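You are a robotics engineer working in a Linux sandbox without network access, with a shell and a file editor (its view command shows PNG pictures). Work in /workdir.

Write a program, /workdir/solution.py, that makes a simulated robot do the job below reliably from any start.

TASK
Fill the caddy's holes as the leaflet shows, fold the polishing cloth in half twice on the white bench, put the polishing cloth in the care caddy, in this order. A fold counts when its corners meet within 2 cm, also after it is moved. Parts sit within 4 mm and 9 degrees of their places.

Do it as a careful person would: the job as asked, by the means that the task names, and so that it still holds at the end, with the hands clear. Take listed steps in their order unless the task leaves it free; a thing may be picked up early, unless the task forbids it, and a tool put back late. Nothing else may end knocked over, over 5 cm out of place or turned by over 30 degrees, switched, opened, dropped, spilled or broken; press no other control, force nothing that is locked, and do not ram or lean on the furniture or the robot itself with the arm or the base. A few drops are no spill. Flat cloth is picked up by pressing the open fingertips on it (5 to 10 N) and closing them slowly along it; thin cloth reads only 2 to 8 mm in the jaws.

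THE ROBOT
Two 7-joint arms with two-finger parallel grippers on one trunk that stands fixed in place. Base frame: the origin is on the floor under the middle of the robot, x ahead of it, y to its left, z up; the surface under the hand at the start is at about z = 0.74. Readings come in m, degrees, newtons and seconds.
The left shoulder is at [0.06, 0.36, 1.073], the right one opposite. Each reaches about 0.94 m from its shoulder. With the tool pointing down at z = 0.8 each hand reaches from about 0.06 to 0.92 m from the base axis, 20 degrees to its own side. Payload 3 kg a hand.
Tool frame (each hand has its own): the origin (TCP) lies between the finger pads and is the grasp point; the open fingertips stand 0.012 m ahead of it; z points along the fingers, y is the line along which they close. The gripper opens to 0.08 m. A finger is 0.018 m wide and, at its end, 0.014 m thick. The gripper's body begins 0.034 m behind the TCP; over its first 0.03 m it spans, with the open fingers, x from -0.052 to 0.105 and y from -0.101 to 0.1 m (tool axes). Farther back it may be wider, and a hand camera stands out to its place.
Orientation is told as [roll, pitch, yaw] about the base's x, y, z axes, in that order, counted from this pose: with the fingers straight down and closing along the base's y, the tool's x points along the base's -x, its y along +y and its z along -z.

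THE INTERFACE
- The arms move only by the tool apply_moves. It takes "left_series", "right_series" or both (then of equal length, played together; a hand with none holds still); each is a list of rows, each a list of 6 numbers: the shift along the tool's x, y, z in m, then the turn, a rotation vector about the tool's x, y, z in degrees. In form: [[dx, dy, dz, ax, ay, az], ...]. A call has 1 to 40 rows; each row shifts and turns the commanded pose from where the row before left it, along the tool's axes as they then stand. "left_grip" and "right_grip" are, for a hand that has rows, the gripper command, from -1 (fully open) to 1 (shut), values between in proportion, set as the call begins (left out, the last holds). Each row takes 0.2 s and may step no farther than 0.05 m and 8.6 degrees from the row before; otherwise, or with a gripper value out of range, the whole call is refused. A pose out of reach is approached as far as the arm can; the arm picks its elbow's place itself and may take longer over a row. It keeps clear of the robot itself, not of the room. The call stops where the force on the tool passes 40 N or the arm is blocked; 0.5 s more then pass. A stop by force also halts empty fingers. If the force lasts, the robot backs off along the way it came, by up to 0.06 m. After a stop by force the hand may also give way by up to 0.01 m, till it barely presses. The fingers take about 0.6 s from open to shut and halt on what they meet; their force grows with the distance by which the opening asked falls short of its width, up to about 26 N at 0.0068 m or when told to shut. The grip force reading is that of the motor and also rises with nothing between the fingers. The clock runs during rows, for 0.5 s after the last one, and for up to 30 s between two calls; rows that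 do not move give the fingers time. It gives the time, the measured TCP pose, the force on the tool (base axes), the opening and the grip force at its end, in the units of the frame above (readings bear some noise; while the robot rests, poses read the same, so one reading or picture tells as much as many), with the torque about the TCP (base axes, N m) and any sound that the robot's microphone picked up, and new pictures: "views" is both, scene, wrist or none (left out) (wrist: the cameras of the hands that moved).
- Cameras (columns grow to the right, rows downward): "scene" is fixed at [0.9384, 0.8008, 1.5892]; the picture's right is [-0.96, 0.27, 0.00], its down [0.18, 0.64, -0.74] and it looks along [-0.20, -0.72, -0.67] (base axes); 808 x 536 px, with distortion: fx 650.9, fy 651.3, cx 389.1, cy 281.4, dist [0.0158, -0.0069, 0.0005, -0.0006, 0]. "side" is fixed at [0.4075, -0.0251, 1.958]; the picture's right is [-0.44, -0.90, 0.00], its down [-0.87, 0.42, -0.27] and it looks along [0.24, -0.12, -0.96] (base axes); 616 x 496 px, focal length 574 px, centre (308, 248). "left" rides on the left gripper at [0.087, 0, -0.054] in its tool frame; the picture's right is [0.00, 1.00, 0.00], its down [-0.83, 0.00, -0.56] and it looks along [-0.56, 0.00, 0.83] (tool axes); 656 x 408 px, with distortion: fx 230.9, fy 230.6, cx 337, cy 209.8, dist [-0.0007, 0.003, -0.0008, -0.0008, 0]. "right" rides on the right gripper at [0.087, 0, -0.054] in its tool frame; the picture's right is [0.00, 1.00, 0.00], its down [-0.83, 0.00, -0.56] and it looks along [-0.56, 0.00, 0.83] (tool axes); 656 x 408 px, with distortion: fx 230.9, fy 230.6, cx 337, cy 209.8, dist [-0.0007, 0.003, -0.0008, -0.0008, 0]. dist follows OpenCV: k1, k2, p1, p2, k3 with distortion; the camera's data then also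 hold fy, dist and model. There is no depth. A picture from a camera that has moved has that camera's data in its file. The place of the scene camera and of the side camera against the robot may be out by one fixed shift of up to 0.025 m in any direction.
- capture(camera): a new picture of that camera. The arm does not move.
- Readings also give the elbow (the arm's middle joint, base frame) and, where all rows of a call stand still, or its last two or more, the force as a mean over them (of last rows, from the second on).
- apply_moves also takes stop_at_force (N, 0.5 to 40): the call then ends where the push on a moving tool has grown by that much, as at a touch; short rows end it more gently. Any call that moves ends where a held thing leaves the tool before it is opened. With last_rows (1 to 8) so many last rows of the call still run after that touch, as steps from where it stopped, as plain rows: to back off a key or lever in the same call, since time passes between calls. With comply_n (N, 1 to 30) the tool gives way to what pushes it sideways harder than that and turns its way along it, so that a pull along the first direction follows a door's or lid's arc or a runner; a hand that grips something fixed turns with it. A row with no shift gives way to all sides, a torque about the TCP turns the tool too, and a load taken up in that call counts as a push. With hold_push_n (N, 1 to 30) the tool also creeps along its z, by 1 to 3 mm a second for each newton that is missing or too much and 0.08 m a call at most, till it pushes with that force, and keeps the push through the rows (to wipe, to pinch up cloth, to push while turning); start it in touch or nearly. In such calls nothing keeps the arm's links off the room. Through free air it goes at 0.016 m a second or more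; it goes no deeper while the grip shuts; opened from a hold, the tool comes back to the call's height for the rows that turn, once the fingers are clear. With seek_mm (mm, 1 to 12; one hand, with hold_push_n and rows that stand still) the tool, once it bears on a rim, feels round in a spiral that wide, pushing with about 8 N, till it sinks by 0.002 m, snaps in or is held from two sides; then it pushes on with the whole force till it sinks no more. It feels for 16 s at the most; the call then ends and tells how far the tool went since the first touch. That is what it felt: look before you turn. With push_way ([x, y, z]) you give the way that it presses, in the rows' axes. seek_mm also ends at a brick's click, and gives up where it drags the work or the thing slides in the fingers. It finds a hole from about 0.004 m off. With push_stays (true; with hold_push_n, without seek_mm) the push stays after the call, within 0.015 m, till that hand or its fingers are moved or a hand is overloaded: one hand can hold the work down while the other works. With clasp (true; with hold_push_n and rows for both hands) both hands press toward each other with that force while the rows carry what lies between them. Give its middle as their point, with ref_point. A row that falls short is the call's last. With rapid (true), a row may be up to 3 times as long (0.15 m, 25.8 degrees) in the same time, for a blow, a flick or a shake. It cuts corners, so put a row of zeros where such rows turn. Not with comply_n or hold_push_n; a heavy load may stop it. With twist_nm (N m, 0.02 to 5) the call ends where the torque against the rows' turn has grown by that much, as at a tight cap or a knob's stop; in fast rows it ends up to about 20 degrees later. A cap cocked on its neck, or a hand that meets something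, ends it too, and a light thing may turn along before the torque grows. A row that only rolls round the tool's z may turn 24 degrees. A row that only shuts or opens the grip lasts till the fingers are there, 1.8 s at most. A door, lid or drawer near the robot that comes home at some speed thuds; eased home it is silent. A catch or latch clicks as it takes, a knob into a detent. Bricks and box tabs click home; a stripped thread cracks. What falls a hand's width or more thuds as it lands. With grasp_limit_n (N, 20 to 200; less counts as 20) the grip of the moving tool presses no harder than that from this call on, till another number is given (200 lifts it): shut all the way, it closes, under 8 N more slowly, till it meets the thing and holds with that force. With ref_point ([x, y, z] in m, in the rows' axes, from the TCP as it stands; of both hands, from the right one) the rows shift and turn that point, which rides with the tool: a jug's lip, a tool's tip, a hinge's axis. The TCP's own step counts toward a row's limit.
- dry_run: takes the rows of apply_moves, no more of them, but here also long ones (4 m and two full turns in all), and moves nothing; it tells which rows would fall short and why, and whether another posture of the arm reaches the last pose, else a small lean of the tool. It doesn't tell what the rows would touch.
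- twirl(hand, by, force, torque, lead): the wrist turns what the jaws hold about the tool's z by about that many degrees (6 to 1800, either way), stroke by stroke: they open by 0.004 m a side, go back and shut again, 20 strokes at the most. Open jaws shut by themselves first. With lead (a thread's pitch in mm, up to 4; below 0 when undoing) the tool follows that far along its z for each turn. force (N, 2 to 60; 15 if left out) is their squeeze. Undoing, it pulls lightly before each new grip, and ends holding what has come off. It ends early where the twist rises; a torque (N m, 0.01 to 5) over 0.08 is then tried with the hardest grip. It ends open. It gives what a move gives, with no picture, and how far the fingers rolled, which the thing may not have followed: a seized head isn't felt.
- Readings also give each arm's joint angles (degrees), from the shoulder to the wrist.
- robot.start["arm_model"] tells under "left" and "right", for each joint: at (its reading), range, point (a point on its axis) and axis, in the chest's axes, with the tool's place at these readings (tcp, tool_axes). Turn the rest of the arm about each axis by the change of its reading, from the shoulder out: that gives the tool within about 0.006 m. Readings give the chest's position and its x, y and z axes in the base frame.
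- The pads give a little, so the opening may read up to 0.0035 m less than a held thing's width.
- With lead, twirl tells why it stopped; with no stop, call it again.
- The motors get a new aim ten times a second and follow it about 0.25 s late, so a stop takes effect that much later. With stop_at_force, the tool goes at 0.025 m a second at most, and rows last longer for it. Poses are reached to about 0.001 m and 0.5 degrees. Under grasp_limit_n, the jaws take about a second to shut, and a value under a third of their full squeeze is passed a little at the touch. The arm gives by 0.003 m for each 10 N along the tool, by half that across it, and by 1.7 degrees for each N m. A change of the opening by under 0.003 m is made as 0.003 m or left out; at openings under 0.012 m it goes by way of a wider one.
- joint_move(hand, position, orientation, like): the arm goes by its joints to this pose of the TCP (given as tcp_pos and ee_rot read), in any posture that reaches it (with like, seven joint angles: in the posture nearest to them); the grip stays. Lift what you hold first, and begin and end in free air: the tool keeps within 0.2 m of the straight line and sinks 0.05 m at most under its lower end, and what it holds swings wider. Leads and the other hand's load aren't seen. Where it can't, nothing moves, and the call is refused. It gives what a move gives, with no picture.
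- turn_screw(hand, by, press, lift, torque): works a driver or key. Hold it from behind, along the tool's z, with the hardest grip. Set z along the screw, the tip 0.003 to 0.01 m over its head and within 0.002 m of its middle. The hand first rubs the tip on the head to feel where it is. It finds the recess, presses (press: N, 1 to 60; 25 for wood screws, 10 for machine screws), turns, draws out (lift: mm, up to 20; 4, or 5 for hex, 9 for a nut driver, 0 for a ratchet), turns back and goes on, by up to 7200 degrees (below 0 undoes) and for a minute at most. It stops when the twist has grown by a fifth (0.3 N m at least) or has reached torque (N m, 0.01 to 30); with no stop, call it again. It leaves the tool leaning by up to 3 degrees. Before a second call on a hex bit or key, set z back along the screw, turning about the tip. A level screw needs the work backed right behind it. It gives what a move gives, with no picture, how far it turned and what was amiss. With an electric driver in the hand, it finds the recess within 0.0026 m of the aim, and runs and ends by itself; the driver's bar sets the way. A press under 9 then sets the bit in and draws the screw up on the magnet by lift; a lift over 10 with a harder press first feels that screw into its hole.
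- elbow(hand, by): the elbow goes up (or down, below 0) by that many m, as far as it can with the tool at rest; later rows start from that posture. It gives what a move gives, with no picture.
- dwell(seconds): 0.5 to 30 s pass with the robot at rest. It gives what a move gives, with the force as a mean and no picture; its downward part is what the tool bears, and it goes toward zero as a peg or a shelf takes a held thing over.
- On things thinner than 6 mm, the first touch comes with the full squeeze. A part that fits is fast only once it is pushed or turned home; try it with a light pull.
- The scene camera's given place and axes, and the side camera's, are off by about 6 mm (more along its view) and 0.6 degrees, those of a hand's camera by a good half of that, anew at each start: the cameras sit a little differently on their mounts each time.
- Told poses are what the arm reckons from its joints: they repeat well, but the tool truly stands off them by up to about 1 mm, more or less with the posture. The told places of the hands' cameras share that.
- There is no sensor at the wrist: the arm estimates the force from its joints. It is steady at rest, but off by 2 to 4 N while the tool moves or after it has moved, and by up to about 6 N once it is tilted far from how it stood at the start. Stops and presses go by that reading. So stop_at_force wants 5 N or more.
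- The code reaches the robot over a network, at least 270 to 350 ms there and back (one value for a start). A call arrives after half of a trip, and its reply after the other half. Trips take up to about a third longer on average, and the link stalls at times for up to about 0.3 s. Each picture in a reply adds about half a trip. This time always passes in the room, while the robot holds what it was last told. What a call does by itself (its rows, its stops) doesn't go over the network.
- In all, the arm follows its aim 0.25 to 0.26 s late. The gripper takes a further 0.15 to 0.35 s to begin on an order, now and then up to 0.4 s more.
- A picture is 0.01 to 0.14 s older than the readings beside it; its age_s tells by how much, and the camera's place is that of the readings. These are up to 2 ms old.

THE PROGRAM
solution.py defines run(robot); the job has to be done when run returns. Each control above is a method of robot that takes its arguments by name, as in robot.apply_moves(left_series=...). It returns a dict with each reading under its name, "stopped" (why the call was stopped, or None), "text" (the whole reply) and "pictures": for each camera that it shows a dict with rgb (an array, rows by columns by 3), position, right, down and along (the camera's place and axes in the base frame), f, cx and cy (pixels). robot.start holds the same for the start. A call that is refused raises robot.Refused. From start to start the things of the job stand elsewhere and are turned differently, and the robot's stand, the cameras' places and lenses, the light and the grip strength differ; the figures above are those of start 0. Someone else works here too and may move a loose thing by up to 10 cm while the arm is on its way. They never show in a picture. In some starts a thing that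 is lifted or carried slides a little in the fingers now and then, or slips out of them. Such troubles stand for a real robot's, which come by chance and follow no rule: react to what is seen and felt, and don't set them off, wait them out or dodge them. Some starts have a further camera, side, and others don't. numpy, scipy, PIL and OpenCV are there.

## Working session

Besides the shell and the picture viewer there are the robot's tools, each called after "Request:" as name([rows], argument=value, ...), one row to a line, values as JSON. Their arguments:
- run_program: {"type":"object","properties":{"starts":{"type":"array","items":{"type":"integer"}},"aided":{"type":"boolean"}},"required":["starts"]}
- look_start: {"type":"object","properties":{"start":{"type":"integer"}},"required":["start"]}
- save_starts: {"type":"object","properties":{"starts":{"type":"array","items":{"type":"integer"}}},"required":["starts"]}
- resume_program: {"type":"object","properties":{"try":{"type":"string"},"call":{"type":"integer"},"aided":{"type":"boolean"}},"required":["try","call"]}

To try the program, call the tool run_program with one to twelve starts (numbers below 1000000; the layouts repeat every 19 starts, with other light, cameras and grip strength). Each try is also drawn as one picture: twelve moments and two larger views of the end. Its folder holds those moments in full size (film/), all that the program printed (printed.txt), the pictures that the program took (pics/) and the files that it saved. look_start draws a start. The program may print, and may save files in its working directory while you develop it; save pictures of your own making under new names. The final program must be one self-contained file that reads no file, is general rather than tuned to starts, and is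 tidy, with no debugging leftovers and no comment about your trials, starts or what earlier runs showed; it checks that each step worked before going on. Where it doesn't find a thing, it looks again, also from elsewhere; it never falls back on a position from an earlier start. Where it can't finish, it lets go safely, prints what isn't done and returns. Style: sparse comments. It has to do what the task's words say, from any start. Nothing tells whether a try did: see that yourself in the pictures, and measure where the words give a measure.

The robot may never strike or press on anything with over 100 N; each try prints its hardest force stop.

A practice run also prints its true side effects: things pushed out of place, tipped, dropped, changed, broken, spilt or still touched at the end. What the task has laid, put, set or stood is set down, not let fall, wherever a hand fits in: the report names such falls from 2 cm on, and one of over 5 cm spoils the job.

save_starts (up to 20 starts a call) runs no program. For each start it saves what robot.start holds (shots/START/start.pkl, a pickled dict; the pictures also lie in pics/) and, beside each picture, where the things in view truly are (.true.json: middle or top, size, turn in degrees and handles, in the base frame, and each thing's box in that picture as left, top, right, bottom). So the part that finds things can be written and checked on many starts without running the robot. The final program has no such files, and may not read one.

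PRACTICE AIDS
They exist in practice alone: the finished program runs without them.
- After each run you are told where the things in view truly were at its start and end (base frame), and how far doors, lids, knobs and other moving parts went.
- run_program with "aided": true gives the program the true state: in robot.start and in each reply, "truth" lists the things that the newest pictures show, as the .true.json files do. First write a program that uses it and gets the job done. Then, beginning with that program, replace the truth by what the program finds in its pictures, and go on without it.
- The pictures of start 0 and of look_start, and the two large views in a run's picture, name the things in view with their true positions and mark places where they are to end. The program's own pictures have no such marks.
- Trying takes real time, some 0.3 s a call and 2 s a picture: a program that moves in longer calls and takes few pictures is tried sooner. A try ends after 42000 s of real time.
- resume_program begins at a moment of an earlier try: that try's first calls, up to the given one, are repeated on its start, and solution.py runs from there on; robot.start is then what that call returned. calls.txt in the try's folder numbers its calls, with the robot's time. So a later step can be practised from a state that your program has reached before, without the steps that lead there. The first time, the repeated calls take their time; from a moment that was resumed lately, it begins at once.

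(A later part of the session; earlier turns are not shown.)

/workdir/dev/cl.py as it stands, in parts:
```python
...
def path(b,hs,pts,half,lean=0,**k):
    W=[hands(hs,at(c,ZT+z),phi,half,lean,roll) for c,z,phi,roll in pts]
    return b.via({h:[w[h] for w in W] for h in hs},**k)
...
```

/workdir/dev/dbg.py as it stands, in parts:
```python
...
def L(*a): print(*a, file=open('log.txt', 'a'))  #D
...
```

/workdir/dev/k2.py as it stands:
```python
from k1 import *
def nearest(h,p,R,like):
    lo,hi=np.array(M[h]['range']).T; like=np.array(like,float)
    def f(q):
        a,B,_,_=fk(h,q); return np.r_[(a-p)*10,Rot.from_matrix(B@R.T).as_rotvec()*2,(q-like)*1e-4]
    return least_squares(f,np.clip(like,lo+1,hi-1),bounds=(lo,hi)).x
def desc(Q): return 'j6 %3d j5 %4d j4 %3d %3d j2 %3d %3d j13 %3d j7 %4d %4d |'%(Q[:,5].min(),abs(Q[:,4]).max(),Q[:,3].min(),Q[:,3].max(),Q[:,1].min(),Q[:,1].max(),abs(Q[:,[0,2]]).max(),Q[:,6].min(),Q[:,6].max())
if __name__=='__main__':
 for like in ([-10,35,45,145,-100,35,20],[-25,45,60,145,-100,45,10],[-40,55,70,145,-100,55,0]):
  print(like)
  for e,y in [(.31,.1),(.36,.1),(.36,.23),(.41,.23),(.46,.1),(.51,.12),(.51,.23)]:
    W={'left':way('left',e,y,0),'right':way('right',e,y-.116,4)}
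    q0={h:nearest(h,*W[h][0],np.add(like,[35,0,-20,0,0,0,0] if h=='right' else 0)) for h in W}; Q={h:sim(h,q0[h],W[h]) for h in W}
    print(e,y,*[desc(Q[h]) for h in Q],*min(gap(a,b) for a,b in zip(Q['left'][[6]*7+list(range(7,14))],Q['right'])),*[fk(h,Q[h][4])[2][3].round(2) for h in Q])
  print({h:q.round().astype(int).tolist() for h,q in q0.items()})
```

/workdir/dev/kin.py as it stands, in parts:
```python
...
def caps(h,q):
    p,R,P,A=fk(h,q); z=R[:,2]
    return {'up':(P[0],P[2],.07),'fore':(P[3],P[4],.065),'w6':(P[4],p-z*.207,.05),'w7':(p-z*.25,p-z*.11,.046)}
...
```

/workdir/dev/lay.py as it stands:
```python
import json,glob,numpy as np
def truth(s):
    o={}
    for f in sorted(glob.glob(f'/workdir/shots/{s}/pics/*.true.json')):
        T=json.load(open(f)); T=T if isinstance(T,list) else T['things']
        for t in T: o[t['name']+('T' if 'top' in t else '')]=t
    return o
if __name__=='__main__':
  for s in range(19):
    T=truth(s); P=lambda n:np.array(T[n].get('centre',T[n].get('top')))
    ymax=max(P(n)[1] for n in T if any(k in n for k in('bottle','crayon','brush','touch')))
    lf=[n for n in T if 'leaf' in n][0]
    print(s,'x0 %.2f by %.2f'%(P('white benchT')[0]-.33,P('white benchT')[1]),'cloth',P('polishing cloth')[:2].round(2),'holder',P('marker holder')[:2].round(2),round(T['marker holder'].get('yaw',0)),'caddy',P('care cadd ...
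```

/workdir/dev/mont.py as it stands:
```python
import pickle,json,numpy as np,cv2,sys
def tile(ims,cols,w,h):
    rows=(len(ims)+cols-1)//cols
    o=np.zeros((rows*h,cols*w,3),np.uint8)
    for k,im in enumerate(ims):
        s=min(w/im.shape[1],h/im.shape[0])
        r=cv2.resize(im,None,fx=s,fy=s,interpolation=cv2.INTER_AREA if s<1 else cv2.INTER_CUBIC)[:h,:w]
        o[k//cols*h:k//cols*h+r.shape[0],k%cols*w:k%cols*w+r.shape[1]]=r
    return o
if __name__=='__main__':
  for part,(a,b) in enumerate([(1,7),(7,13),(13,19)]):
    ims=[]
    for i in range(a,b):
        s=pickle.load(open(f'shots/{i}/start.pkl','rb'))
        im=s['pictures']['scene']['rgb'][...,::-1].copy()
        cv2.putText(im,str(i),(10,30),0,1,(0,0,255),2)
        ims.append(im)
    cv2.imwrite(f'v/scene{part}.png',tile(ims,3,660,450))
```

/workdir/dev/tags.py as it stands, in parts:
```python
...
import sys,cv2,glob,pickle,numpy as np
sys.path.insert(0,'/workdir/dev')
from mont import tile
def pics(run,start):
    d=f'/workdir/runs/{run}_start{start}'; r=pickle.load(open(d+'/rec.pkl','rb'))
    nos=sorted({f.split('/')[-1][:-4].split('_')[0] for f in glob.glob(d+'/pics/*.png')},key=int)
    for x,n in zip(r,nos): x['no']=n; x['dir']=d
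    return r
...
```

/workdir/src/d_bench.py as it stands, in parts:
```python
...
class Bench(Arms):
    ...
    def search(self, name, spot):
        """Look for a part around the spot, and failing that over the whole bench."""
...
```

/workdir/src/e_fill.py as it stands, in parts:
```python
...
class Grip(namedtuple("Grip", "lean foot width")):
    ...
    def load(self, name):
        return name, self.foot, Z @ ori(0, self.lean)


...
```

```bash
cd /workdir; for d in runs/028_start*; do echo "== $d $(head -1 $d/log.txt | cut -c1-100)"; grep -E '^# (DROPPED|plan|locate|probe|no reach|seated)|^!! |left the tool' $d/log.txt | tail -n +7 | grep -v 'probe 0 0' | cut -c1-130 | head -32; done
```

```text
== runs/028_start950 {'DROP': {'marker': (0.8, 0), 'yellow crayon': (0.3, 20)}}
# plan polish bottle right 24 113.0 0.049 0.049 [ 0.551  -0.1646  0.748 ]
# seated 68 polish bottle ([-0.2, 0.5, 0.5], 0) 1.0 0
# plan oil bottle right 32 98.5 0.049 0.049 [ 0.6064 -0.17    0.748 ]
# seated 103 oil bottle ([-0.5, -0.5, 0.0], 0) 1.0 0
# plan marker right -12 81.8 0.049 0.047 [ 0.6472 -0.1754  0.748 ]
# DROPPED marker [ 0.6158 -0.2146  0.8898]
# locate marker ([-0.0, 0.3, 0.0], 0) 1.0 0.53
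# plan marker right 12 81.8 0.049 0.048 [ 0.6479 -0.1757  0.748 ]
# seated 176 marker ([-0.7, 0.6, 0.0], 0) 1.0 0
# plan brush right 12 78.8 0.049 0.049 [ 0.6831 -0.1795  0.748 ]
# seated 203 brush ([0.1, 1.0, 0.1], 0) 1.0 0
# plan red crayon right 32 54.5 0.037 0.038 [ 0.7189 -0.1838  0.748 ]
# seated 242 red crayon ([-0.9, 1.0, 0.0], 0) 1.0 0
# plan yellow crayon right 0 51.0 0.049 0.042 [ 0.7569 -0.187   0.748 ]
# DROPPED yellow crayon [ 0.7153 -0.1095  0.859 ]
# locate yellow crayon ([-0.6, -0.6, 0.5], 90) 0.0 0.76
# locate yellow crayon ([-0.3, -0.1, 0.9], 90) 0.0 0.77
!! crash Traceback (most recent call last):
== runs/028_start951 {'DROP': {'polish bottle': (0.8, -25), 'marker': (0.3, 0)}}
# plan polish bottle right 0 110.0 0.049 0.049 [ 0.6857 -0.2018  0.748 ]
# DROPPED polish bottle [ 0.6414 -0.2668  0.918 ]
# locate polish bottle ([0.4, -0.5, -0.9], 90) 0.0 0.85
# locate polish bottle ([0.5, -0.5, -0.9], 90) 0.0 0.85
# plan polish bottle right -88 110.0 0.049 0.049 [ 0.6856 -0.2019  0.748 ]
# locate polish bottle ([0.9, 1.2, -0.8], 82) 0.15 0.86
# locate marker ([0.8, -0.4, 0.0], 0) 1.0 0.6
# locate brush ([0.4, -0.0, 0.1], 0) 1.0 0.61
# locate polish bottle ([0.6, 0.9, -0.8], 82) 0.14 0.91
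# plan polish bottle right -62 70.2 0.044 0.047 [ 0.6858 -0.2011  0.748 ]
  carry polish bottle r [0.5884, -0.2467, 0.8633] [-0.3, 42.0, -93.4] F [3.4, 1.5, 0.1] w 0.0 203.0 J [37, 25, -36, 126, 74, 60, 4
# locate polish bottle ([0.4, 1.0, -0.9], 81) 0.16 0.91
# locate marker ([0.1, -0.5, 0.0], 0) 1.0 0.67
# locate polish bottle ([0.4, 1.3, -1.0], 81) 0.16 0.94
# plan polish bottle right 58 70.2 0.035 0.031 [ 0.6857 -0.2011  0.748 ]
# seated 279 polish bottle ([1.7, 1.1, 0.5], 0) 1.0 0
# plan oil bottle right 12 96.8 0.049 0.049 [ 0.6857 -0.2538  0.748 ]
# seated 315 oil bottle ([0.5, -0.7, 0.0], 0) 1.0 0
# plan marker right 12 81.8 0.049 0.047 [ 0.6813 -0.2966  0.748 ]
# DROPPED marker [ 0.5906 -0.1593  0.8898]
# locate marker ([0.5, 0.3, -0.9], 90) 0.0 0.78
# locate marker ([0.5, 0.2, -0.5], 90) 0.0 0.75
# plan marker right -62 80.3 0.022 0.049 [ 0.6807 -0.2973  0.748 ]
# probe 2.5 0 3.0
# seated 410 marker ([1.8, 0.6, 0.0], 0) 1.0 0
# plan brush right -12 78.8 0.049 0.049 [ 0.6801 -0.3324  0.748 ]
  carry brush r [0.6179, -0.2603, 0.8896] [0.0, 12.5, -89.8] F [2.0, 1.7, -0.7] w 0.0 426.1 J [27, 19, -19, 124, 30, 40, 75] !! st
# locate brush ([0.6, 0.4, -1.1], 90) 0.0 0.69
# locate brush ([1.1, 0.3, -1.9], 90) 0.0 0.66
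!! crash Traceback (most recent call last):
== runs/028_start952 {'DROP': {'oil bottle': (0.3, -25), 'brush': (0.8, 0)}}
# plan polish bottle right 0 110.0 0.049 0.049 [ 0.6674 -0.1601  0.748 ]
# seated 72 polish bottle ([-0.0, -1.8, 0.5], 0) 1.0 0
# plan oil bottle right 12 96.8 0.049 0.049 [ 0.6685 -0.2148  0.748 ]
# DROPPED oil bottle [ 0.7161 -0.2344  0.9048]
# locate oil bottle ([-14.9, 11.2, 15.2], 90) -0.32 0.53
# locate oil bottle ([-0.6, -0.9, -0.2], 90) 0.0 0.75
# no reach right -78
# plan oil bottle right -70 95.0 0.044 0.049 [ 0.6681 -0.2151  0.748 ]
  carry oil bottle r [0.7919, -0.3791, 0.8482] [1.1, 8.4, 8.1] F [1.9, -1.1, 0.3] w 0.0 146.8 J [-3, 54, 2, 67, -2, 68, -8] !! sto
# locate oil bottle ([-0.4, -1.2, -0.1], 90) 0.0 0.75
# locate oil bottle ([-0.3, -1.2, -0.1], 90) 0.0 0.72
# plan oil bottle right -78 95.0 0.049 0.049 [ 0.6677 -0.2152  0.748 ]
# locate oil bottle ([0.2, -0.6, -1.0], 0) 1.0 0.62
# plan oil bottle right -12 96.8 0.049 0.049 [ 0.6677 -0.2153  0.748 ]
# seated 302 oil bottle ([0.5, -0.2, 0.0], 0) 1.0 0
# plan marker right -12 81.8 0.049 0.047 [ 0.6686 -0.2572  0.748 ]
# seated 331 marker ([-0.3, 0.7, 0.0], 0) 1.0 0
# plan brush right -12 78.8 0.049 0.049 [ 0.6688 -0.2933  0.748 ]
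# DROPPED brush [ 0.5879 -0.2343  0.8868]
# locate brush ([0.5, -1.0, 0.1], 0) 1.0 0.63
# plan brush right 12 78.8 0.049 0.049 [ 0.6686 -0.2932  0.748 ]
# seated 395 brush ([0.3, -1.2, 0.1], 0) 1.0 0
# plan red crayon right -36 54.6 0.049 0.044 [ 0.6695 -0.3282  0.748 ]
# seated 429 red crayon ([0.4, -0.6, 0.0], 0) 1.0 0
# plan yellow crayon right 12 52.8 0.049 0.043 [ 0.6696 -0.3666  0.748 ]
# seated 460 yellow crayon ([0.3, -0.3, 0.0], 0) 1.0 0
== runs/028_start953 {}
# plan polish bottle right 0 110.0 0.049 0.049 [ 0.7753 -0.1699  0.748 ]
# seated 70 polish bottle ([-0.5, 0.9, 0.5], 0) 1.0 0
# plan oil bottle right 12 96.8 0.045 0.049 [ 0.7758 -0.2251  0.748 ]
# seated 97 oil bottle ([-0.3, -0.5, 0.0], 0) 1.0 0
# plan marker right 12 81.8 0.049 0.048 [ 0.7758 -0.2665  0.748 ]
# seated 125 marker ([0.8, -0.2, 0.0], 0) 1.0 0
# plan brush right 12 78.8 0.049 0.049 [ 0.776  -0.3022  0.748 ]
# seated 153 brush ([0.7, -0.7, 0.1], 0) 1.0 0
# plan red crayon right 32 54.5 0.049 0.044 [ 0.776  -0.3387  0.748 ]
# seated 186 red crayon ([1.1, 1.0, 0.0], 0) 1.0 0
# plan yellow crayon right 24 54.0 0.049 0.044 [ 0.7763 -0.376   0.748 ]
# seated 216 yellow crayon ([-0.3, 0.1, 0.0], 0) 1.0 0
== runs/028_start954 {'DROP': {'polish bottle': (0.4, 25), 'red crayon': (0.8, 0)}}
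# plan polish bottle right 12 111.8 0.049 0.049 [ 0.7484 -0.2915  0.748 ]
# DROPPED polish bottle [ 0.7482 -0.243   0.9198]
# locate polish bottle ([0.4, -0.3, 0.0], 90) 0.0 0.74
# locate oil bottle ([0.1, -0.5, 0.0], 0) 1.0 0.57
# locate brush ([2.3, -11.9, 0.1], 16) 1.0 0.37
# locate polish bottle ([0.3, -0.0, 0.0], 90) 0.0 0.75
# plan brush right 0 77.0 0.048 -0.051 [0.5924 0.03   0.74  ]
# locate brush ([1.6, -11.0, 0.1], 16) 1.0 0.34
# locate brush ([1.9, -9.2, 0.1], 16) 1.0 0.48
# locate oil bottle ([-0.0, -0.3, 0.0], 0) 1.0 0.68
# locate marker ([-0.4, 4.6, 0.0], 17) 1.0 0.58
# locate red crayon ([0.6, -0.4, 0.0], 0) 1.0 0.68
# locate polish bottle ([0.5, 0.3, -0.0], 90) 0.0 0.82
# locate brush ([0.2, -10.4, 0.1], 16) 1.0 0.31
# locate brush ([1.6, -10.2, 0.1], 16) 1.0 0.34
# locate brush ([1.6, -9.1, 0.1], 16) 1.0 0.47
# locate oil bottle ([-0.0, -0.2, 0.0], 0) 1.0 0.69
# locate marker ([-0.2, 4.5, 0.0], 17) 1.0 0.59
# locate red crayon ([0.6, -0.6, 0.0], 0) 1.0 0.68
# locate polish bottle ([0.6, 0.1, -0.0], 90) 0.0 0.82
# locate brush ([0.8, -10.7, 0.1], 16) 1.0 0.31
!! crash Traceback (most recent call last):
== runs/028_start955 {'DROP': {'oil bottle': (0.8, 25), 'brush': (0.3, 0)}}
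# plan polish bottle right 0 110.0 0.048 0.049 [ 0.7201 -0.1777  0.748 ]
# seated 71 polish bottle ([-0.3, -0.1, 0.5], 0) 1.0 0
# plan oil bottle right 12 96.8 0.049 0.049 [ 0.7216 -0.2331  0.748 ]
  carry oil bottle r [0.8075, -0.174, 0.96] [-0.2, -12.0, 38.9] F [0.0, 1.4, 0.7] w 0.0 83.3 J [4, 41, 12, 78, -3, 50, -24] !! sto
# DROPPED oil bottle [ 0.6787 -0.2454  0.9048]
# locate oil bottle ([-2.3, -0.9, 2.9], 90) 0.0 0.61
# locate oil bottle ([0.5, -0.8, 0.5], 90) 0.0 0.68
!! crash Traceback (most recent call last):
== runs/028_start956 {'DROP': {'marker': (0.8, 0), 'yellow crayon': (0.3, 20)}}
# plan polish bottle right 0 110.0 0.049 0.049 [ 0.725 -0.483  0.748]
# seated 71 polish bottle ([0.4, -0.1, 0.5], 0) 1.0 0
# plan oil bottle right 12 96.8 0.049 0.049 [ 0.6704 -0.4857  0.748 ]
# seated 99 oil bottle ([0.5, 1.0, 0.0], 0) 1.0 0
# plan marker right 12 81.8 0.049 0.048 [ 0.6286 -0.4881  0.748 ]
# DROPPED marker [ 0.602  -0.364   0.8898]
# locate marker ([-0.6, 0.0, 0.0], 0) 1.0 0.5
# plan marker right 12 81.8 0.049 0.048 [ 0.6278 -0.4877  0.748 ]
# seated 165 marker ([0.2, -1.0, 0.0], 0) 1.0 0
# plan brush right 12 78.8 0.049 0.049 [ 0.5932 -0.4897  0.748 ]
# seated 192 brush ([-0.4, -0.4, 0.1], 0) 1.0 0
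# plan red crayon right 32 54.5 0.049 0.041 [ 0.5567 -0.4912  0.748 ]
# seated 222 red crayon ([0.6, 0.4, 0.0], 0) 1.0 0
# plan yellow crayon right 0 51.0 0.049 0.044 [ 0.5196 -0.4925  0.748 ]
# DROPPED yellow crayon [ 0.4815 -0.3059  0.859 ]
# locate yellow crayon ([797.9, 8.4, 766.2], 90) 0.57 0.33
# locate yellow crayon ([758.8, -52.1, 777.8], 90) 0.52 0.42
# locate yellow crayon ([804.9, 80.3, 778.5], 90) 0.61 0.39
# locate yellow crayon ([839.9, -46.9, 757.2], 90) 0.43 0.38
!! crash Traceback (most recent call last):
== runs/028_start957 {'DROP': {'polish bottle': (0.8, -25), 'marker': (0.3, 0)}}
# plan polish bottle right 24 113.0 0.049 0.049 [ 0.5481 -0.4595  0.748 ]
# DROPPED polish bottle [ 0.6384 -0.4426  0.921 ]
# locate polish bottle ([-0.6, -0.0, -0.9], 80) 0.19 0.86
# locate polish bottle ([-0.6, -0.2, 0.1], 80) 0.19 0.86
# plan polish bottle right -88 23.4 0.043 -0.151 [0.5851 0.1033 0.761 ]
# locate polish bottle ([-0.5, 0.3, 0.4], 90) 0.0 0.82
# locate polish bottle ([-0.6, 0.1, 0.6], 90) 0.0 0.82
# no reach right -78
# plan polish bottle right -78 49.1 0.049 0.041 [ 0.5478 -0.459   0.748 ]
# seated 253 polish bottle ([-0.3, -1.1, 0.5], 0) 1.0 0
# plan oil bottle right 12 96.8 0.049 0.049 [ 0.5536 -0.4044  0.748 ]
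# seated 290 oil bottle ([0.5, 0.4, 0.0], 0) 1.0 0
# plan marker right 12 81.8 0.049 0.048 [ 0.558  -0.3638  0.748 ]
# DROPPED marker [ 0.5946 -0.2248  0.8898]
# locate marker ([-88.3, -141.6, -37.6], 0) -0.38 0.35
# locate marker ([-98.9, -183.1, -57.0], 0) 0.0 0.49
# locate brush ([-0.3, -0.1, 0.1], 0) 1.0 0.63
# locate marker ([-132.3, -193.0, -75.0], 0) 0.0 0.3
# locate marker ([28.1, -0.7, -42.3], 0) -0.46 0.39
# locate marker ([-94.7, -243.3, -71.0], 0) -0.38 0.49
# locate marker ([-72.3, -266.6, -58.8], 0) -0.28 0.31
!! crash Traceback (most recent call last):
== runs/028_start958 {'DROP': {'oil bottle': (0.3, -25), 'brush': (0.8, 0)}}
# locate yellow crayon ([1.0, -0.8, 0.0], 0) 1.0 0.7
# plan polish bottle right -36 113.6 0.049 0.049 [ 0.7335 -0.1125  0.748 ]
# seated 96 polish bottle ([-0.5, 0.2, 0.5], 0) 1.0 0
# plan oil bottle right 12 96.8 0.049 0.049 [ 0.7206 -0.1663  0.748 ]
# DROPPED oil bottle [0.6846 0.0037 0.9048]
# locate oil bottle ([-1.0, -0.7, 1.2], 73) 0.29 0.65
# locate marker ([0.5, -0.5, 0.0], 0) 1.0 0.63
# locate brush ([-0.4, 0.4, 0.1], 0) 1.0 0.63
# locate oil bottle ([-0.8, -0.5, 0.6], 73) 0.28 0.65
# plan brush right -12 78.8 0.049 -0.051 [0.6023 0.18   0.74  ]
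# DROPPED brush [0.6115 0.1475 0.8788]
# locate brush ([0.4, 0.0, 0.0], 90) 0.0 0.69
# locate brush ([0.2, -0.1, 0.5], 90) 0.0 0.68
# no reach left -70
# no reach left -78
# no reach left 88
# no reach left -88
# no reach left 75
# plan marker right -24 83.0 0.049 -0.051 [0.6923 0.15   0.74  ]
# locate marker ([-1.2, -0.6, 5.0], 1) 1.0 0.55
# locate brush ([0.3, 0.1, -0.5], 90) 0.0 0.67
# no reach right -70
# no reach left -70
# no reach left 88
# no reach left -88
# no reach left -78
# no reach left 75
!! crash Traceback (most recent call last):
== runs/028_start960 {'DROP': {'polish bottle': (0.4, 25), 'red crayon': (0.8, 0)}}
# plan polish bottle right 0 110.0 0.049 0.049 [ 0.6222 -0.2238  0.748 ]
# DROPPED polish bottle [ 0.6672 -0.2659  0.918 ]
# locate polish bottle ([-0.5, -1.3, 0.0], 90) 0.0 0.85
# locate polish bottle ([-0.4, -0.8, 0.1], 90) 0.0 0.84
# plan red crayon right 0 51.0 0.049 -0.051 [0.582 0.03  0.74 ]
# DROPPED red crayon [ 0.6145 -0.0015  0.851 ]
# locate red crayon ([0.0, 0.8, 0.1], 90) 0.0 0.76
# locate red crayon ([0.0, 1.0, 0.1], 90) 0.0 0.76
!! crash Traceback (most recent call last):
== runs/028_start962 {'DROP': {'marker': (0.8, 0), 'yellow crayon': (0.3, 20)}}
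# plan polish bottle right 0 110.0 0.049 0.049 [ 0.5762 -0.2192  0.748 ]
# seated 77 polish bottle ([0.6, 0.5, 0.5], 0) 1.0 0
# plan oil bottle right -12 96.8 0.049 0.049 [ 0.5755 -0.2745  0.748 ]
# seated 105 oil bottle ([-0.2, 0.2, 0.0], 0) 1.0 0
# plan marker right 12 81.8 0.049 0.048 [ 0.5732 -0.3168  0.748 ]
  carry marker r [0.4863, -0.2782, 0.8929] [0.0, -12.1, 65.4] F [-0.5, 0.9, 1.9] w 0.0 122.8 J [5, -2, 6, 153, 26, 23, -78] !! sto
# DROPPED marker [ 0.4862 -0.2812  0.8898]
# locate marker ([-0.0, -0.4, 0.0], 0) 1.0 0.47
# plan marker right 12 81.8 0.049 0.048 [ 0.5733 -0.3163  0.748 ]
# seated 173 marker ([1.3, -0.2, 0.0], 0) 1.0 0
# plan brush right 12 78.8 0.049 0.049 [ 0.5719 -0.3512  0.748 ]
# seated 200 brush ([-0.1, -0.1, 0.1], 0) 1.0 0
# plan red crayon right -36 54.6 0.049 0.044 [ 0.5706 -0.3871  0.748 ]
# seated 232 red crayon ([-0.3, -0.2, 0.0], 0) 1.0 0
# plan yellow crayon right -24 54.0 0.049 0.044 [ 0.5692 -0.4262  0.748 ]
# DROPPED yellow crayon [ 0.3807 -0.1953  0.862 ]
# locate yellow crayon ([0.3, -0.2, 0.5], 90) 0.0 0.68
# locate yellow crayon ([0.2, -0.6, 0.3], 90) 0.0 0.65
# plan yellow crayon right 58 51.4 0.018 -0.151 [0.5375 0.0733 0.75  ]
# locate yellow crayon ([0.7, 0.2, 0.8], 90) 0.0 0.82
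# locate yellow crayon ([0.7, 0.4, 0.6], 90) 0.0 0.81
# plan yellow crayon right -78 51.2 0.049 0.043 [ 0.5699 -0.4256  0.748 ]
# seated 390 yellow crayon ([0.7, -1.0, 0.0], 0) 1.0 0
== runs/028_start966 {'DROP': {'polish bottle': (0.4, 25), 'red crayon': (0.8, 0)}}
# plan polish bottle right 32 113.5 0.048 0.049 [ 0.6034 -0.3168  0.748 ]
# DROPPED polish bottle [ 0.7354 -0.1184  0.9215]
# locate polish bottle ([0.1, 0.1, 0.5], 90) 0.0 0.89
# locate polish bottle ([0.3, 0.0, 0.3], 90) 0.0 0.89
# no reach right -78
# no reach right -88
# plan polish bottle right -78 70.2 0.041 0.047 [ 0.6035 -0.3167  0.748 ]
# seated 140 polish bottle ([-1.1, -0.5, 0.5], 0) 1.0 0
# no reach right -48
# plan oil bottle right 52 98.3 0.034 0.042 [ 0.5955 -0.2632  0.748 ]
# seated 212 oil bottle ([0.5, -0.2, 0.0], 0) 1.0 0
# plan marker right 12 81.8 0.049 0.048 [ 0.5891 -0.2216  0.748 ]
# locate marker ([-5.3, 2.5, 1.0], 24) 1.0 0.46
# locate brush ([-2.5, -5.9, -23.2], 22) -0.33 0.41
# locate red crayon ([0.3, -1.3, 0.0], 0) 1.0 0.74
# plan marker right 12 81.8 0.049 0.048 [ 0.5885 -0.2205  0.748 ]
# probe 2.5 0 -3.5
# seated 286 marker ([0.6, -1.0, 0.0], 0) 1.0 0
# plan brush right 12 78.8 0.049 0.048 [ 0.5842 -0.1864  0.748 ]
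# locate brush ([2.9, -10.3, 0.1], 15) 1.0 0.39
# locate brush ([3.6, -13.1, 0.1], 15) 1.0 0.38
# locate brush ([3.0, -10.9, 0.1], 15) 1.0 0.39
# locate brush ([3.6, -12.9, 0.1], 15) 1.0 0.38
!! crash Traceback (most recent call last):
```

```bash
cd /workdir; ls runs/028_start950 runs/028_start950/film | head -40; cat > dev/last.py <<'E'
# last.py OUT cols w RUN starts...  : last program picture of the right camera tagged search
import sys; sys.path.insert(0,'/workdir/dev')
from tags import *
out,cols,w,run=sys.argv[1],int(sys.argv[2]),int(sys.argv[3]),sys.argv[4]; ims=[]
for s in sys.argv[5:]:
    s,*k=s.split(':'); c=[x for x in pics(run,s) if 'right' in x['pics']]
    x=c[int(k[0]) if k else -2]; im=cv2.imread(f"{x['dir']}/pics/{x['no']}_right.png"); cv2.putText(im,f"{s} {x['tag']}",(5,20),0,0.7,(0,255,255),2); ims.append(im)
cv2.imwrite(out,tile(ims,cols,w,int(w*408/656)))
E
python dev/last.py v/l28.png 3 600 028 950 951 955 958:-8 960:-10 954:-7 957:-7 966:-7 956:-12
```

```text
runs/028_start950:
calls.txt
film
film.png
log.txt
pics
printed.txt
rec.pkl
solution.py

runs/028_start950/film:
00_0s.png
01_23s.png
02_50s.png
03_72s.png
04_91s.png
05_118s.png
06_132s.png
07_158s.png
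08_186s.png
09_230s.png
10_278s.png
11_312s.png
```

View /workdir/v/l28.png

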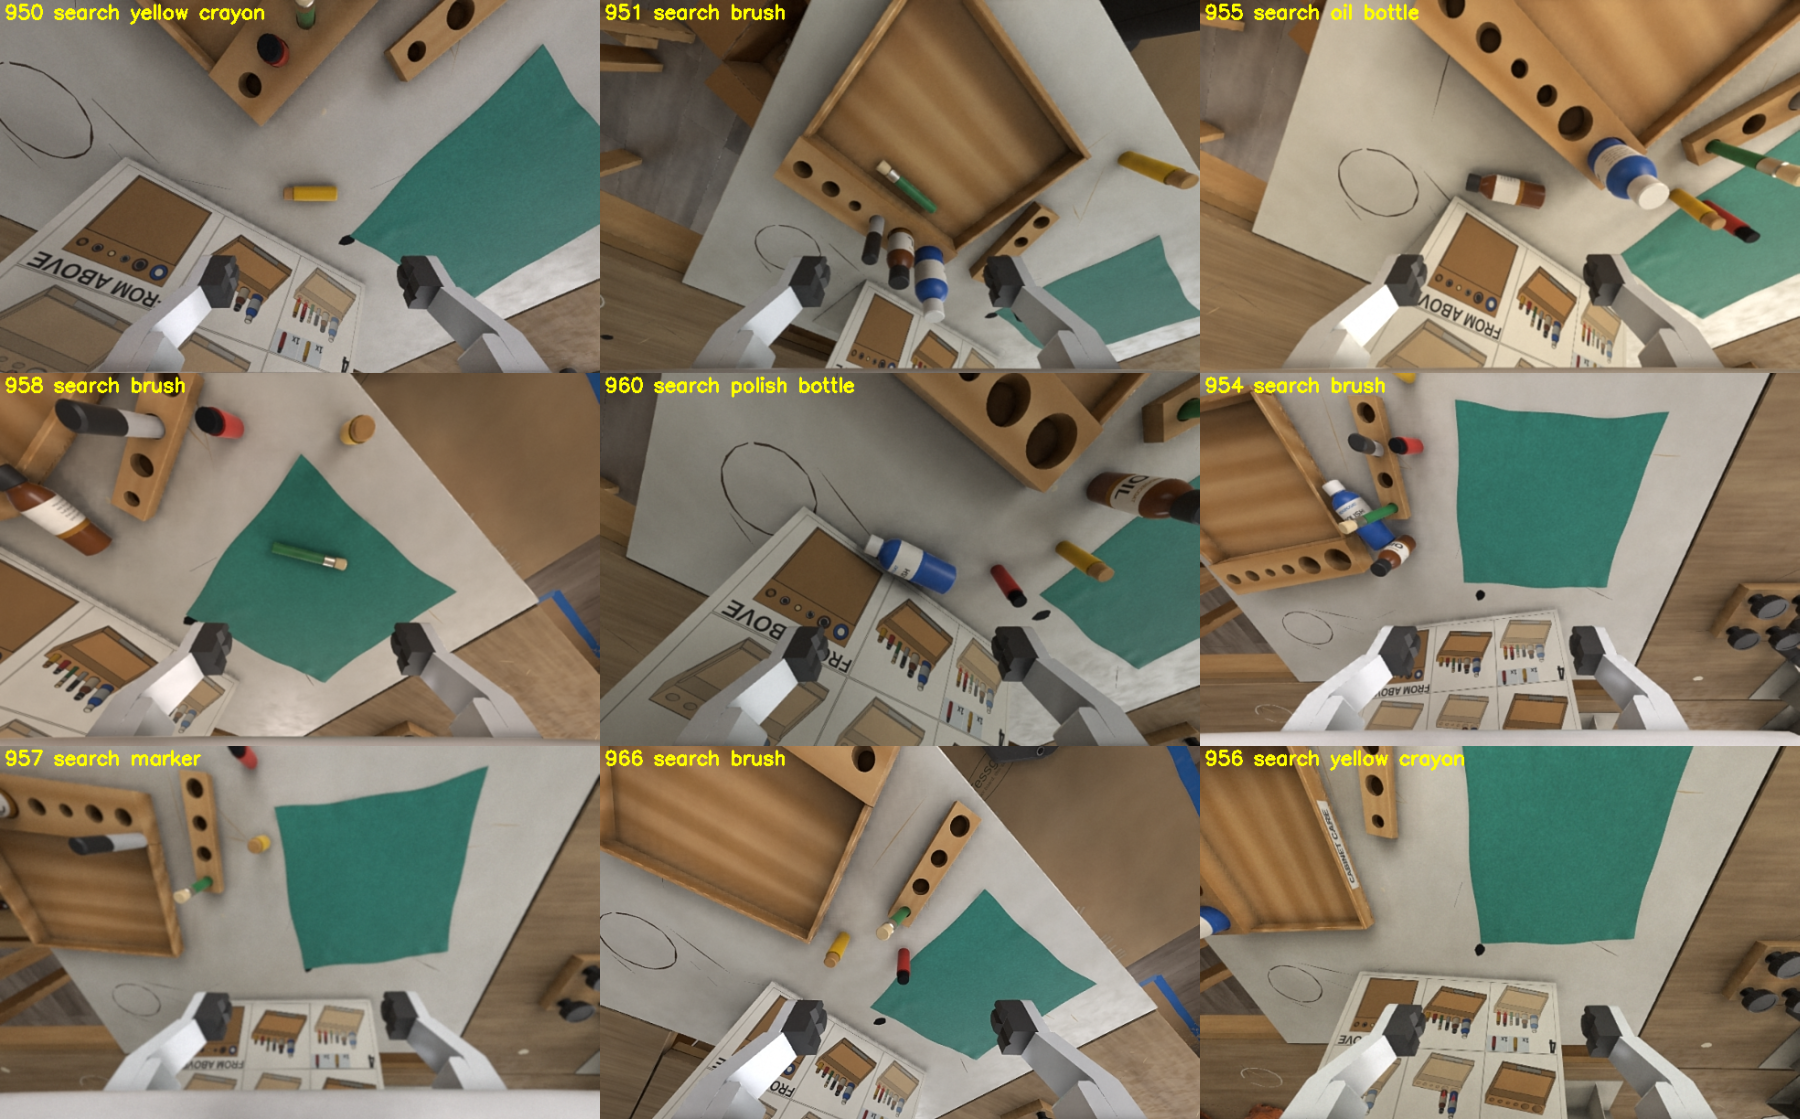

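```bash
cd /workdir; cat > dev/track.py <<'E'
# track.py RUN START names... : truth changes over time
import sys,pickle,numpy as np
r=pickle.load(open(f'/workdir/runs/{sys.argv[1]}_start{sys.argv[2]}/rec.pkl','rb')); last={}
for i,x in enumerate(r):
    for n,t in x['truth'].items():
        if any(w in n for w in sys.argv[3:]) and 'centre' in t:
            v=np.r_[np.array(t['centre'])*1000,t.get('tilt',0)]
            if n not in last or abs(v-last[n]).max()>2: print(i,x['tag'],'|',n,v.round().astype(int).tolist(),t['yaw']); last[n]=v
E
python dev/track.py 028 966 marker brush; python dev/track.py 028 954 marker brush; python - <<'E'
import glob,re,pickle,numpy as np
tot=0
for d in sorted(glob.glob('/workdir/runs/02[1-8]_start*')):
    try: L=open(d+'/log.txt').read().split('\n')
    except: continue
    n=sum(l.startswith('# seated') for l in L)
    if not any(l.startswith('# plan') for l in L): continue
    tot+=1
    for i,l in enumerate(L):
        if 'left the tool' in l:
            nxt=next((x for x in L[i:] if x.startswith('# locate')),'')
            prev=next((x for x in L[i::-1] if x.startswith('  down')),'')
            g=lambda s:(re.search(r' w \S+ (\S+)',s) or [0,0])[1]
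            print(d[-12:],l[:l.index(' F ')][:75],'dt',round(float(g(l))-float(g(prev)),1),'->',nxt[9:70])
print(tot)
E
```

```text
0 start | touch-up marker [600, 17, 794, 0] -75.0
0 start | stencil brush [682, 38, 797, 0] -75.0
0 start | marker holder [621, 22, 750, 0] -75.0
19 carry oil bottle | touch-up marker [586, 25, 793, 24] -76.0
19 carry oil bottle | stencil brush [690, 52, 795, 22] -74.0
33 carry marker | touch-up marker [665, -210, 856, 20] -96.0
33 carry marker | stencil brush [677, 14, 797, 15] -109.0
33 carry marker | marker holder [612, 15, 750, 0] -81.0
34 carry marker | touch-up marker [662, -200, 863, 2] -85.0
35 up marker | touch-up marker [589, -221, 796, 0] -84.0
0 start | touch-up marker [587, -194, 794, 0] -100.0
0 start | stencil brush [670, -209, 797, 0] -100.0
0 start | marker holder [608, -198, 750, 0] -100.0
7 up polish bottle | touch-up marker [574, -170, 794, 17] -90.0
7 up polish bottle | stencil brush [664, -191, 797, 16] -93.0
7 up polish bottle | marker holder [598, -181, 750, 0] -89.0
023_start391   carry polish bottle r [0.6495, -0.037, 0.8856] [0.3, -0.1, 23.9] dt 1.5 -> polish bottle ([-0.1, -0.1, 0.5], 0) 1.0 0.71
023_start397   carry red crayon r [0.6109, -0.1115, 0.8665] [-0.1, 47.9, 121.5] dt 3.5 -> red crayon ([0.3, -0.6, 0.0], 90) 0.0 0.81
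024_start405   carry marker r [0.6446, -0.4824, 0.9504] [0.1, -12.1, 2.4] dt 5.0 -> marker ([-1.2, 0.7, 0.0], 0) 1.0 0.46
024_start405   carry marker r [0.6209, -0.4325, 0.9324] [-0.1, -12.0, -12.3] dt 2.8 -> marker ([-1.9, 0.1, 0.0], 0) 1.0 0.48
024_start415   carry oil bottle r [0.8796, 0.0294, 0.8694] [0.1, 47.8, -159.4] dt 1.3 -> oil bottle ([-0.9, -0.2, 0.0], 0) 1.0 0.61
027_start785   carry polish bottle r [0.7273, -0.4027, 0.9516] [0.1, 0.0, -46.3] dt 4.2 -> polish bottle ([0.6, 2.3, -5.5], 0) 1.0 0.53
027_start786   carry polish bottle r [0.5127, -0.4804, 0.9713] [0.1, -23.9, 33.3] dt 5.7 -> polish bottle ([118.9, -31.9, 739.8], 90) -0.17 0.23
027_start794   carry yellow crayon r [0.5927, -0.0342, 0.9357] [0.0, 0.1, 63.1] dt 4.1 -> yellow crayon ([-0.1, 0.1, 0.1], 90) 0.0 0.73
027_start797   hoist l [0.7405, 0.2203, 0.7889] [-0.4, 0.0, -85.4] dt 71.9 -> 
027_start797   hoist r [0.7624, -0.0439, 0.7891] [0.2, -0.3, 94.5] dt 71.9 -> 
028_start951   carry polish bottle r [0.5884, -0.2467, 0.8633] [-0.3, 42.0, -93.4] dt 4.8 -> polish bottle ([0.4, 1.0, -0.9], 81) 0.16 0.91
028_start951   carry brush r [0.6179, -0.2603, 0.8896] [0.0, 12.5, -89.8] dt 4.7 -> brush ([0.6, 0.4, -1.1], 90) 0.0 0.69
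028_start952   carry oil bottle r [0.7919, -0.3791, 0.8482] [1.1, 8.4, 8.1] dt 4.7 -> oil bottle ([-0.4, -1.2, -0.1], 90) 0.0 0.75
028_start955   carry oil bottle r [0.8075, -0.174, 0.96] [-0.2, -12.0, 38.9] dt 3.5 -> oil bottle ([-2.3, -0.9, 2.9], 90) 0.0 0.61
028_start962   carry marker r [0.4863, -0.2782, 0.8929] [0.0, -12.1, 65.4] dt 4.4 -> marker ([-0.0, -0.4, 0.0], 0) 1.0 0.47
62
```

```bash
cd /workdir; grep -nE 'oil bottle' runs/028_start966/log.txt | cut -c1-190 | sed -n 1,16p; grep -n -A3 'plan oil' runs/028_start966/log.txt | tail -1 | cut -c1-100; grep '# spot' runs/028_start966/log.txt; python dev/track.py 028 966 oil; python - <<'E'
import pickle
r=pickle.load(open('/workdir/runs/028_start966/rec.pkl','rb'))
for i in range(15,21): x=r[i]; print(i,x['tag'],x['right_tcp_pos'],x['right_ee_rot'],x['right_elbow'],[s for s in x['seen'] if 'marker' in s or 'brush' in s])
E
```

```text
10:# locate oil bottle ([0.1, -1.8, 0.0], 0) 1.0 0.77
59:# plan oil bottle right 52 98.3 0.034 0.042 [ 0.5955 -0.2632  0.748 ]
60:  hover oil bottle r [0.8807, 0.0279, 0.899] [0.1, -52.3, 0.2] F [0.5, 1.4, 0.1] w 0.0385 147.5 J [42, 75, -34, 49, -4, 16, 48]  
61:# hover oil bottle ([1.4, -0.5, 0.0], 0) 1.0 0.53
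62:  down oil bottle r [0.8799, 0.0287, 0.8394] [0.0, -51.8, 0.2] F [1.9, 0.2, -0.2] w 0.0385 151.0 J [39, 85, -35, 38, -4, 18, 51]  
63:  down oil bottle r [0.8796, 0.0287, 0.8389] [0.1, -51.8, 0.1] F [1.9, 0.6, 0.3] w 0.0228 152.4 J [39, 85, -35, 38, -4, 18, 51]  
64:  carry oil bottle r [0.8797, 0.0285, 0.8736] [0.1, -51.7, 0.2] F [1.5, 0.4, -1.5] w 0.0228 153.9 J [41, 79, -34, 46, -4, 17, 49]  
66:  carry oil bottle r [0.596, -0.2633, 0.9065] [-0.4, -51.9, -44.3] F [1.0, 3.5, 1.3] w 0.0228 159.6 J [97, 56, -73, 142, 6, 7, 77]  
67:# held (0.0, np.float64(0.0), 0, 0.36, 0.36) oil bottle ([-1.2, -0.4, 1.2], 0) 1.0 0
68:  carry oil bottle r [0.5948, -0.2632, 0.9664] [-0.5, -52.1, -44.5] F [0.7, 2.5, -0.6] w 0.0228 161.1 J [104, 52, -83, 143, 5, 13, 73]  
69:  carry oil bottle r [0.5638, -0.2249, 1.0314] [0.1, 4.8, -49.7] F [-1.8, 1.3, -0.4] w 0.0228 164.3 J [110, 7, -98, 125, 13, 59, 55]  
70:  carry oil bottle r [0.5569, -0.2957, 1.0289] [0.3, 4.9, 40.1] F [-0.9, 2.5, -0.5] w 0.0228 168.6 J [120, 8, -113, 128, 5, 60, -37]  
71:  carry oil bottle r [0.6279, -0.3011, 1.0302] [-0.3, 4.9, 129.4] F [-1.8, 0.4, 0.3] w 0.0228 172.9 J [120, -14, -110, 119, -21, 55, -109]  
73:  carry oil bottle r [0.5951, -0.2639, 0.9057] [-0.8, -52.2, -43.8] F [-0.6, 1.3, 0.6] w 0.0228 182.5 J [122, -81, -93, 138, -130, 111, 119]  
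74:# held (0.0, np.float64(0.0), 0, 0.36, 0.36) oil bottle ([-1.1, 0.7, 1.4], 1) 1.0 0
75:  carry oil bottle r [0.5944, -0.2648, 0.9658] [-0.8, -52.2, -43.8] F [-0.1, 1.8, -1.0] w 0.0228 184.0 J [121, -80, -85, 139, -125, 114, 115]  
62-  down oil bottle r [0.8799, 0.0287, 0.8394] [0.0, -51.8, 0.2] F [1.9, 0.2, -0.2] w 0.0385 151.0 
# spot [30.0, -60.0, 60.0] 2
# spot [0.0, 0.0, 60.0] 1
# spot [0.0, 0.0, 60.0] 1
# spot [0.0, 0.0, 60.0] 1
# spot [75.0, 15.0, 60.0] 2
# spot [75.0, 15.0, 60.0] 2
0 start | oil bottle [880, 30, 791, 0] -42.0
19 carry oil bottle | oil bottle [597, -263, 858, 0] -87.0
20 carry oil bottle | oil bottle [538, -194, 1004, 57] -108.0
21 carry oil bottle | oil bottle [527, -321, 1002, 57] -18.0
22 carry oil bottle | oil bottle [654, -332, 1003, 57] 71.0
23 carry oil bottle | oil bottle [596, -265, 857, 1] -87.0
24 carry oil bottle | oil bottle [538, -194, 1003, 57] -109.0
25 carry oil bottle | oil bottle [527, -321, 1002, 57] -19.0
26 carry oil bottle | oil bottle [654, -331, 1003, 57] 71.0
27 up oil bottle | oil bottle [595, -263, 799, 0] -87.0
15 carry polish bottle [0.623, -0.2968, 0.8759] [1.7, 66.9, -46.1] [0.3557, -0.3812, 1.2091] ['touch-up marker', 'stencil brush', 'marker holder']
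16 carry polish bottle [0.6042, -0.3161, 0.8786] [0.5, 77.7, -80.0] [0.3199, -0.4088, 1.2641] ['touch-up marker', 'stencil brush', 'marker holder']
17 up polish bottle [0.6053, -0.3177, 0.9099] [1.2, 78.0, -79.2] [0.308, -0.4081, 1.28] ['touch-up marker', 'stencil brush', 'marker holder']
18 hover oil bottle [0.8807, 0.0279, 0.899] [0.1, -52.3, 0.2] [0.3299, -0.1771, 1.088] ['touch-up marker', 'stencil brush', 'marker holder']
19 carry oil bottle [0.596, -0.2633, 0.9065] [-0.4, -51.9, -44.3] [0.1051, -0.079, 1.2331] ['touch-up marker', 'stencil brush', 'marker holder']
20 carry oil bottle [0.5638, -0.2249, 1.0314] [0.1, 4.8, -49.7] [0.1282, -0.3072, 1.3879] ['touch-up marker', 'stencil brush', 'marker holder']
```

```bash
cd /workdir; sed -n 1,60p dev/fake2.py; ls dev
```

```text
# cloth phase on a joint-level stand-in with made-up outlines: python dev/fake2.py STARTS
import sys,pickle,os,numpy as np,importlib.util
sys.path.insert(0,'/workdir/dev')
from lay import truth
from k2 import step,nearest,fk,gap,caps
src=open('/workdir/dev/fake.py').read(); exec(src[src.index('from scipy'):src.index('os.makedirs')].replace('n=int(sys.argv[1])',''))
sp=importlib.util.spec_from_file_location('s','/workdir/solution.py'); m=importlib.util.module_from_spec(sp); sp.loader.exec_module(m)
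class G(F):
    def __init__(s): F.__init__(s); s.q={h:np.array(s.start[h+'_joint angles']) for h in m.HANDS}; s.bad={}; s.g={}; s.low=(9,); s.wide=0; s.j4=(0,)
    def note(s,h):
        q=s.q[h]; cp=caps(h,q); s.low=min(s.low,*[(round(min(cp[k][0][2],cp[k][1][2])-cp[k][2],3),k,h,m.DBG.tag) for k in('up','fore')]); s.wide=max(s.wide,round(abs(cp['fore'][0][1]),2))
        s.j4=max(s.j4,(round(q[3]),h,m.DBG.tag))
        for k,b in (('j6',q[5]<12),('j5',abs(q[4])>155),('j4',q[3]>171 or q[3]<15),('j2',abs(q[1])>96),('j13',abs(q[[0,2]]).max()>155),('j7',not -200<q[6]<112)):
            if b: s.bad.setdefault(m.DBG.tag+' '+h[0],set()).add(k)
    def apply_moves(s,**k):
        for i in range(len(k.get('left_series') or k['right_series'])):
            r=F.apply_moves(s,**{a:(v[i:i+1] if 'series' in a else v) for a,v in k.items()}); r['clock']-=.8
            for h in m.HANDS:
                if h+'_series' in k: s.q[h]=step(h,s.q[h],np.array(r[h+'_tcp_pos']),Rot.from_euler('xyz',r[h+'_ee_rot'],degrees=True).as_matrix()@R0,2); s.note(h); r[h+'_joint angles']=s.q[h]
            if i%3==0:
                g_=gap(s.q['left'],s.q['right'])
                if g_[0]<.03:
                    s.g[m.DBG.tag]=min(s.g.get(m.DBG.tag,(1,)),g_)
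        if k.get('right_grip')==1 and len(k['right_series'])==3 and 'left_grip' not in k: r['right_grip_width']=.0036
        r['clock']+=.8; return r
    def joint_move(s,hand,position,orientation,like):
        s.q[hand]=nearest(hand,np.array(position),m.ori(orientation[2]),like); s.r[hand+'_joint angles']=s.q[hand]; return s.r
def poly(C): return np.vstack([np.linspace(a,b,200) for a,b in zip(C,np.roll(C,-1,0))])
def rect(x0,x1,y0,y1): return poly(np.array([[x0,y1,m.FLAT],[x0,y0,m.FLAT],[x1,y0,m.FLAT],[x1,y1,m.FLAT]]))
for n in map(int,sys.argv[1:]):
    os.makedirs(f'/tmp/f_start{n}',exist_ok=True); os.chdir(f'/tmp/f_start{n}'); open('log.txt','w'); T=truth(n%19); st={'shift':0}
    def survey(j):
        st['j']=j; j.edge=T['white benchT']['top'][0]-.35; c=T['care caddy']; j.caddy=np.r_[c['centre'][:2],c['yaw']+90]; h=T['marker holder']; j.holder=np.r_[h['centre'][:2],h['yaw']+90]
        j.seated=list(m.KINDS); j.cloth=np.array(T['polishing cloth']['centre'])
    def outline(view,near,*a):
        j=st['j']; t=m.DBG.tag; e=j.edge; y=j.lane()
        if t=='flat': return poly(np.array(T['polishing cloth']['own_corners']))+st['shift'],.09
        if t=='strip': return rect(e-.021,e+.283,y,y+.15),.044
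        if t=='lift': x=j.pose('left')[0][0]; return rect(x+.02,x+.185,y,y+.15),.02
        if t=='end': return rect(j.cloth[0]-.05,j.cloth[0]+.05,j.cloth[1]-.05,j.cloth[1]+.05),.022
        return rect(j.cloth[0]-.075,j.cloth[0]+.075,j.cloth[1]-.075,j.cloth[1]+.075),.022
    drag=m.Folder.drag
    def d2(j,p,yaw,to,turn=0):
        if m.DBG.tag=='flat': st['shift']=st['shift']+to-p
        drag(j,p,yaw,to,turn)
    m.Folder.survey=survey; m.outline=outline; m.unmoved=lambda *a:True; m.PARTS=False; m.Folder.drag=d2; m.View=lambda *a:None; m.Folder.renew=lambda *a:None; m.VAR=[{}]; m.rough_caddy=lambda v,e,l:l
    g=G(); m.run(g); m.Folder.drag=drag
    L=open('log.txt').read(); print(n,'lane %.3f'%st['j'].lane(),{k:' '.join(v) for k,v in g.bad.items()},{k:(float(v[0]),*v[1:]) for k,v in g.g.items()},g.low,g.j4,L[L.index('!! crash'):] if '!! crash' in L else L.split('\n')[-2])
base.py
build.sh
cl.py
cl2.py
col.py
data.py
dbg.py
dik.py
e10.py
e11.py
e12.py
e13.py
e14.py
e15.py
e16.py
e17.py
e18.py
e2.py
e3.py
e4.py
e5.py
e6.py
e7.py
e8.py
e9.py
ed.py
edge.py
fake.py
fake2.py
geo.py
hov.py
k1.py
k2.py
k3.py
k4.py
kin.py
last.py
lay.py
mc.py
mont.py
ov.py
p1.py
p2.py
pin.py
pin2.py
prof.py
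rep.py
rep.sh
sh2.py
show.py
t1.py
tags.py
track.py
v1.py
v10.py
v11.py
v12.py
v13.py
v14.py
v2.py
v3.py
v4.py
v5.py
v6.py
v7.py
v8.py
v9.py
var.py
wave.py
z_full.py
z_parts.py
```

```bash
cd /workdir; cat dev/k2.py | head -60; python - <<'E'
import sys; sys.path.insert(0,'/workdir/dev')
from k2 import *
np.set_printoptions(precision=3,suppress=True)
print(caps('right',np.array([39, 85, -35, 38, -4, 18, 51.])))
E
```

```text
from k1 import *
def nearest(h,p,R,like):
    lo,hi=np.array(M[h]['range']).T; like=np.array(like,float)
    def f(q):
        a,B,_,_=fk(h,q); return np.r_[(a-p)*10,Rot.from_matrix(B@R.T).as_rotvec()*2,(q-like)*1e-4]
    return least_squares(f,np.clip(like,lo+1,hi-1),bounds=(lo,hi)).x
def desc(Q): return 'j6 %3d j5 %4d j4 %3d %3d j2 %3d %3d j13 %3d j7 %4d %4d |'%(Q[:,5].min(),abs(Q[:,4]).max(),Q[:,3].min(),Q[:,3].max(),Q[:,1].min(),Q[:,1].max(),abs(Q[:,[0,2]]).max(),Q[:,6].min(),Q[:,6].max())
if __name__=='__main__':
 for like in ([-10,35,45,145,-100,35,20],[-25,45,60,145,-100,45,10],[-40,55,70,145,-100,55,0]):
  print(like)
  for e,y in [(.31,.1),(.36,.1),(.36,.23),(.41,.23),(.46,.1),(.51,.12),(.51,.23)]:
    W={'left':way('left',e,y,0),'right':way('right',e,y-.116,4)}
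    q0={h:nearest(h,*W[h][0],np.add(like,[35,0,-20,0,0,0,0] if h=='right' else 0)) for h in W}; Q={h:sim(h,q0[h],W[h]) for h in W}
    print(e,y,*[desc(Q[h]) for h in Q],*min(gap(a,b) for a,b in zip(Q['left'][[6]*7+list(range(7,14))],Q['right'])),*[fk(h,Q[h][4])[2][3].round(2) for h in Q])
  print({h:q.round().astype(int).tolist() for h,q in q0.items()})
{'up': (array([ 0.06 , -0.36 ,  1.073]), array([ 0.305, -0.162,  1.101]), 0.07), 'fore': (array([ 0.339, -0.195,  1.033]), array([ 0.684, -0.042,  0.924]), 0.065), 'w6': (array([ 0.684, -0.042,  0.924]), array([0.717, 0.027, 0.967]), 0.05), 'w7': (array([0.683, 0.027, 0.994]), array([0.794, 0.028, 0.908]), 0.046)}
```

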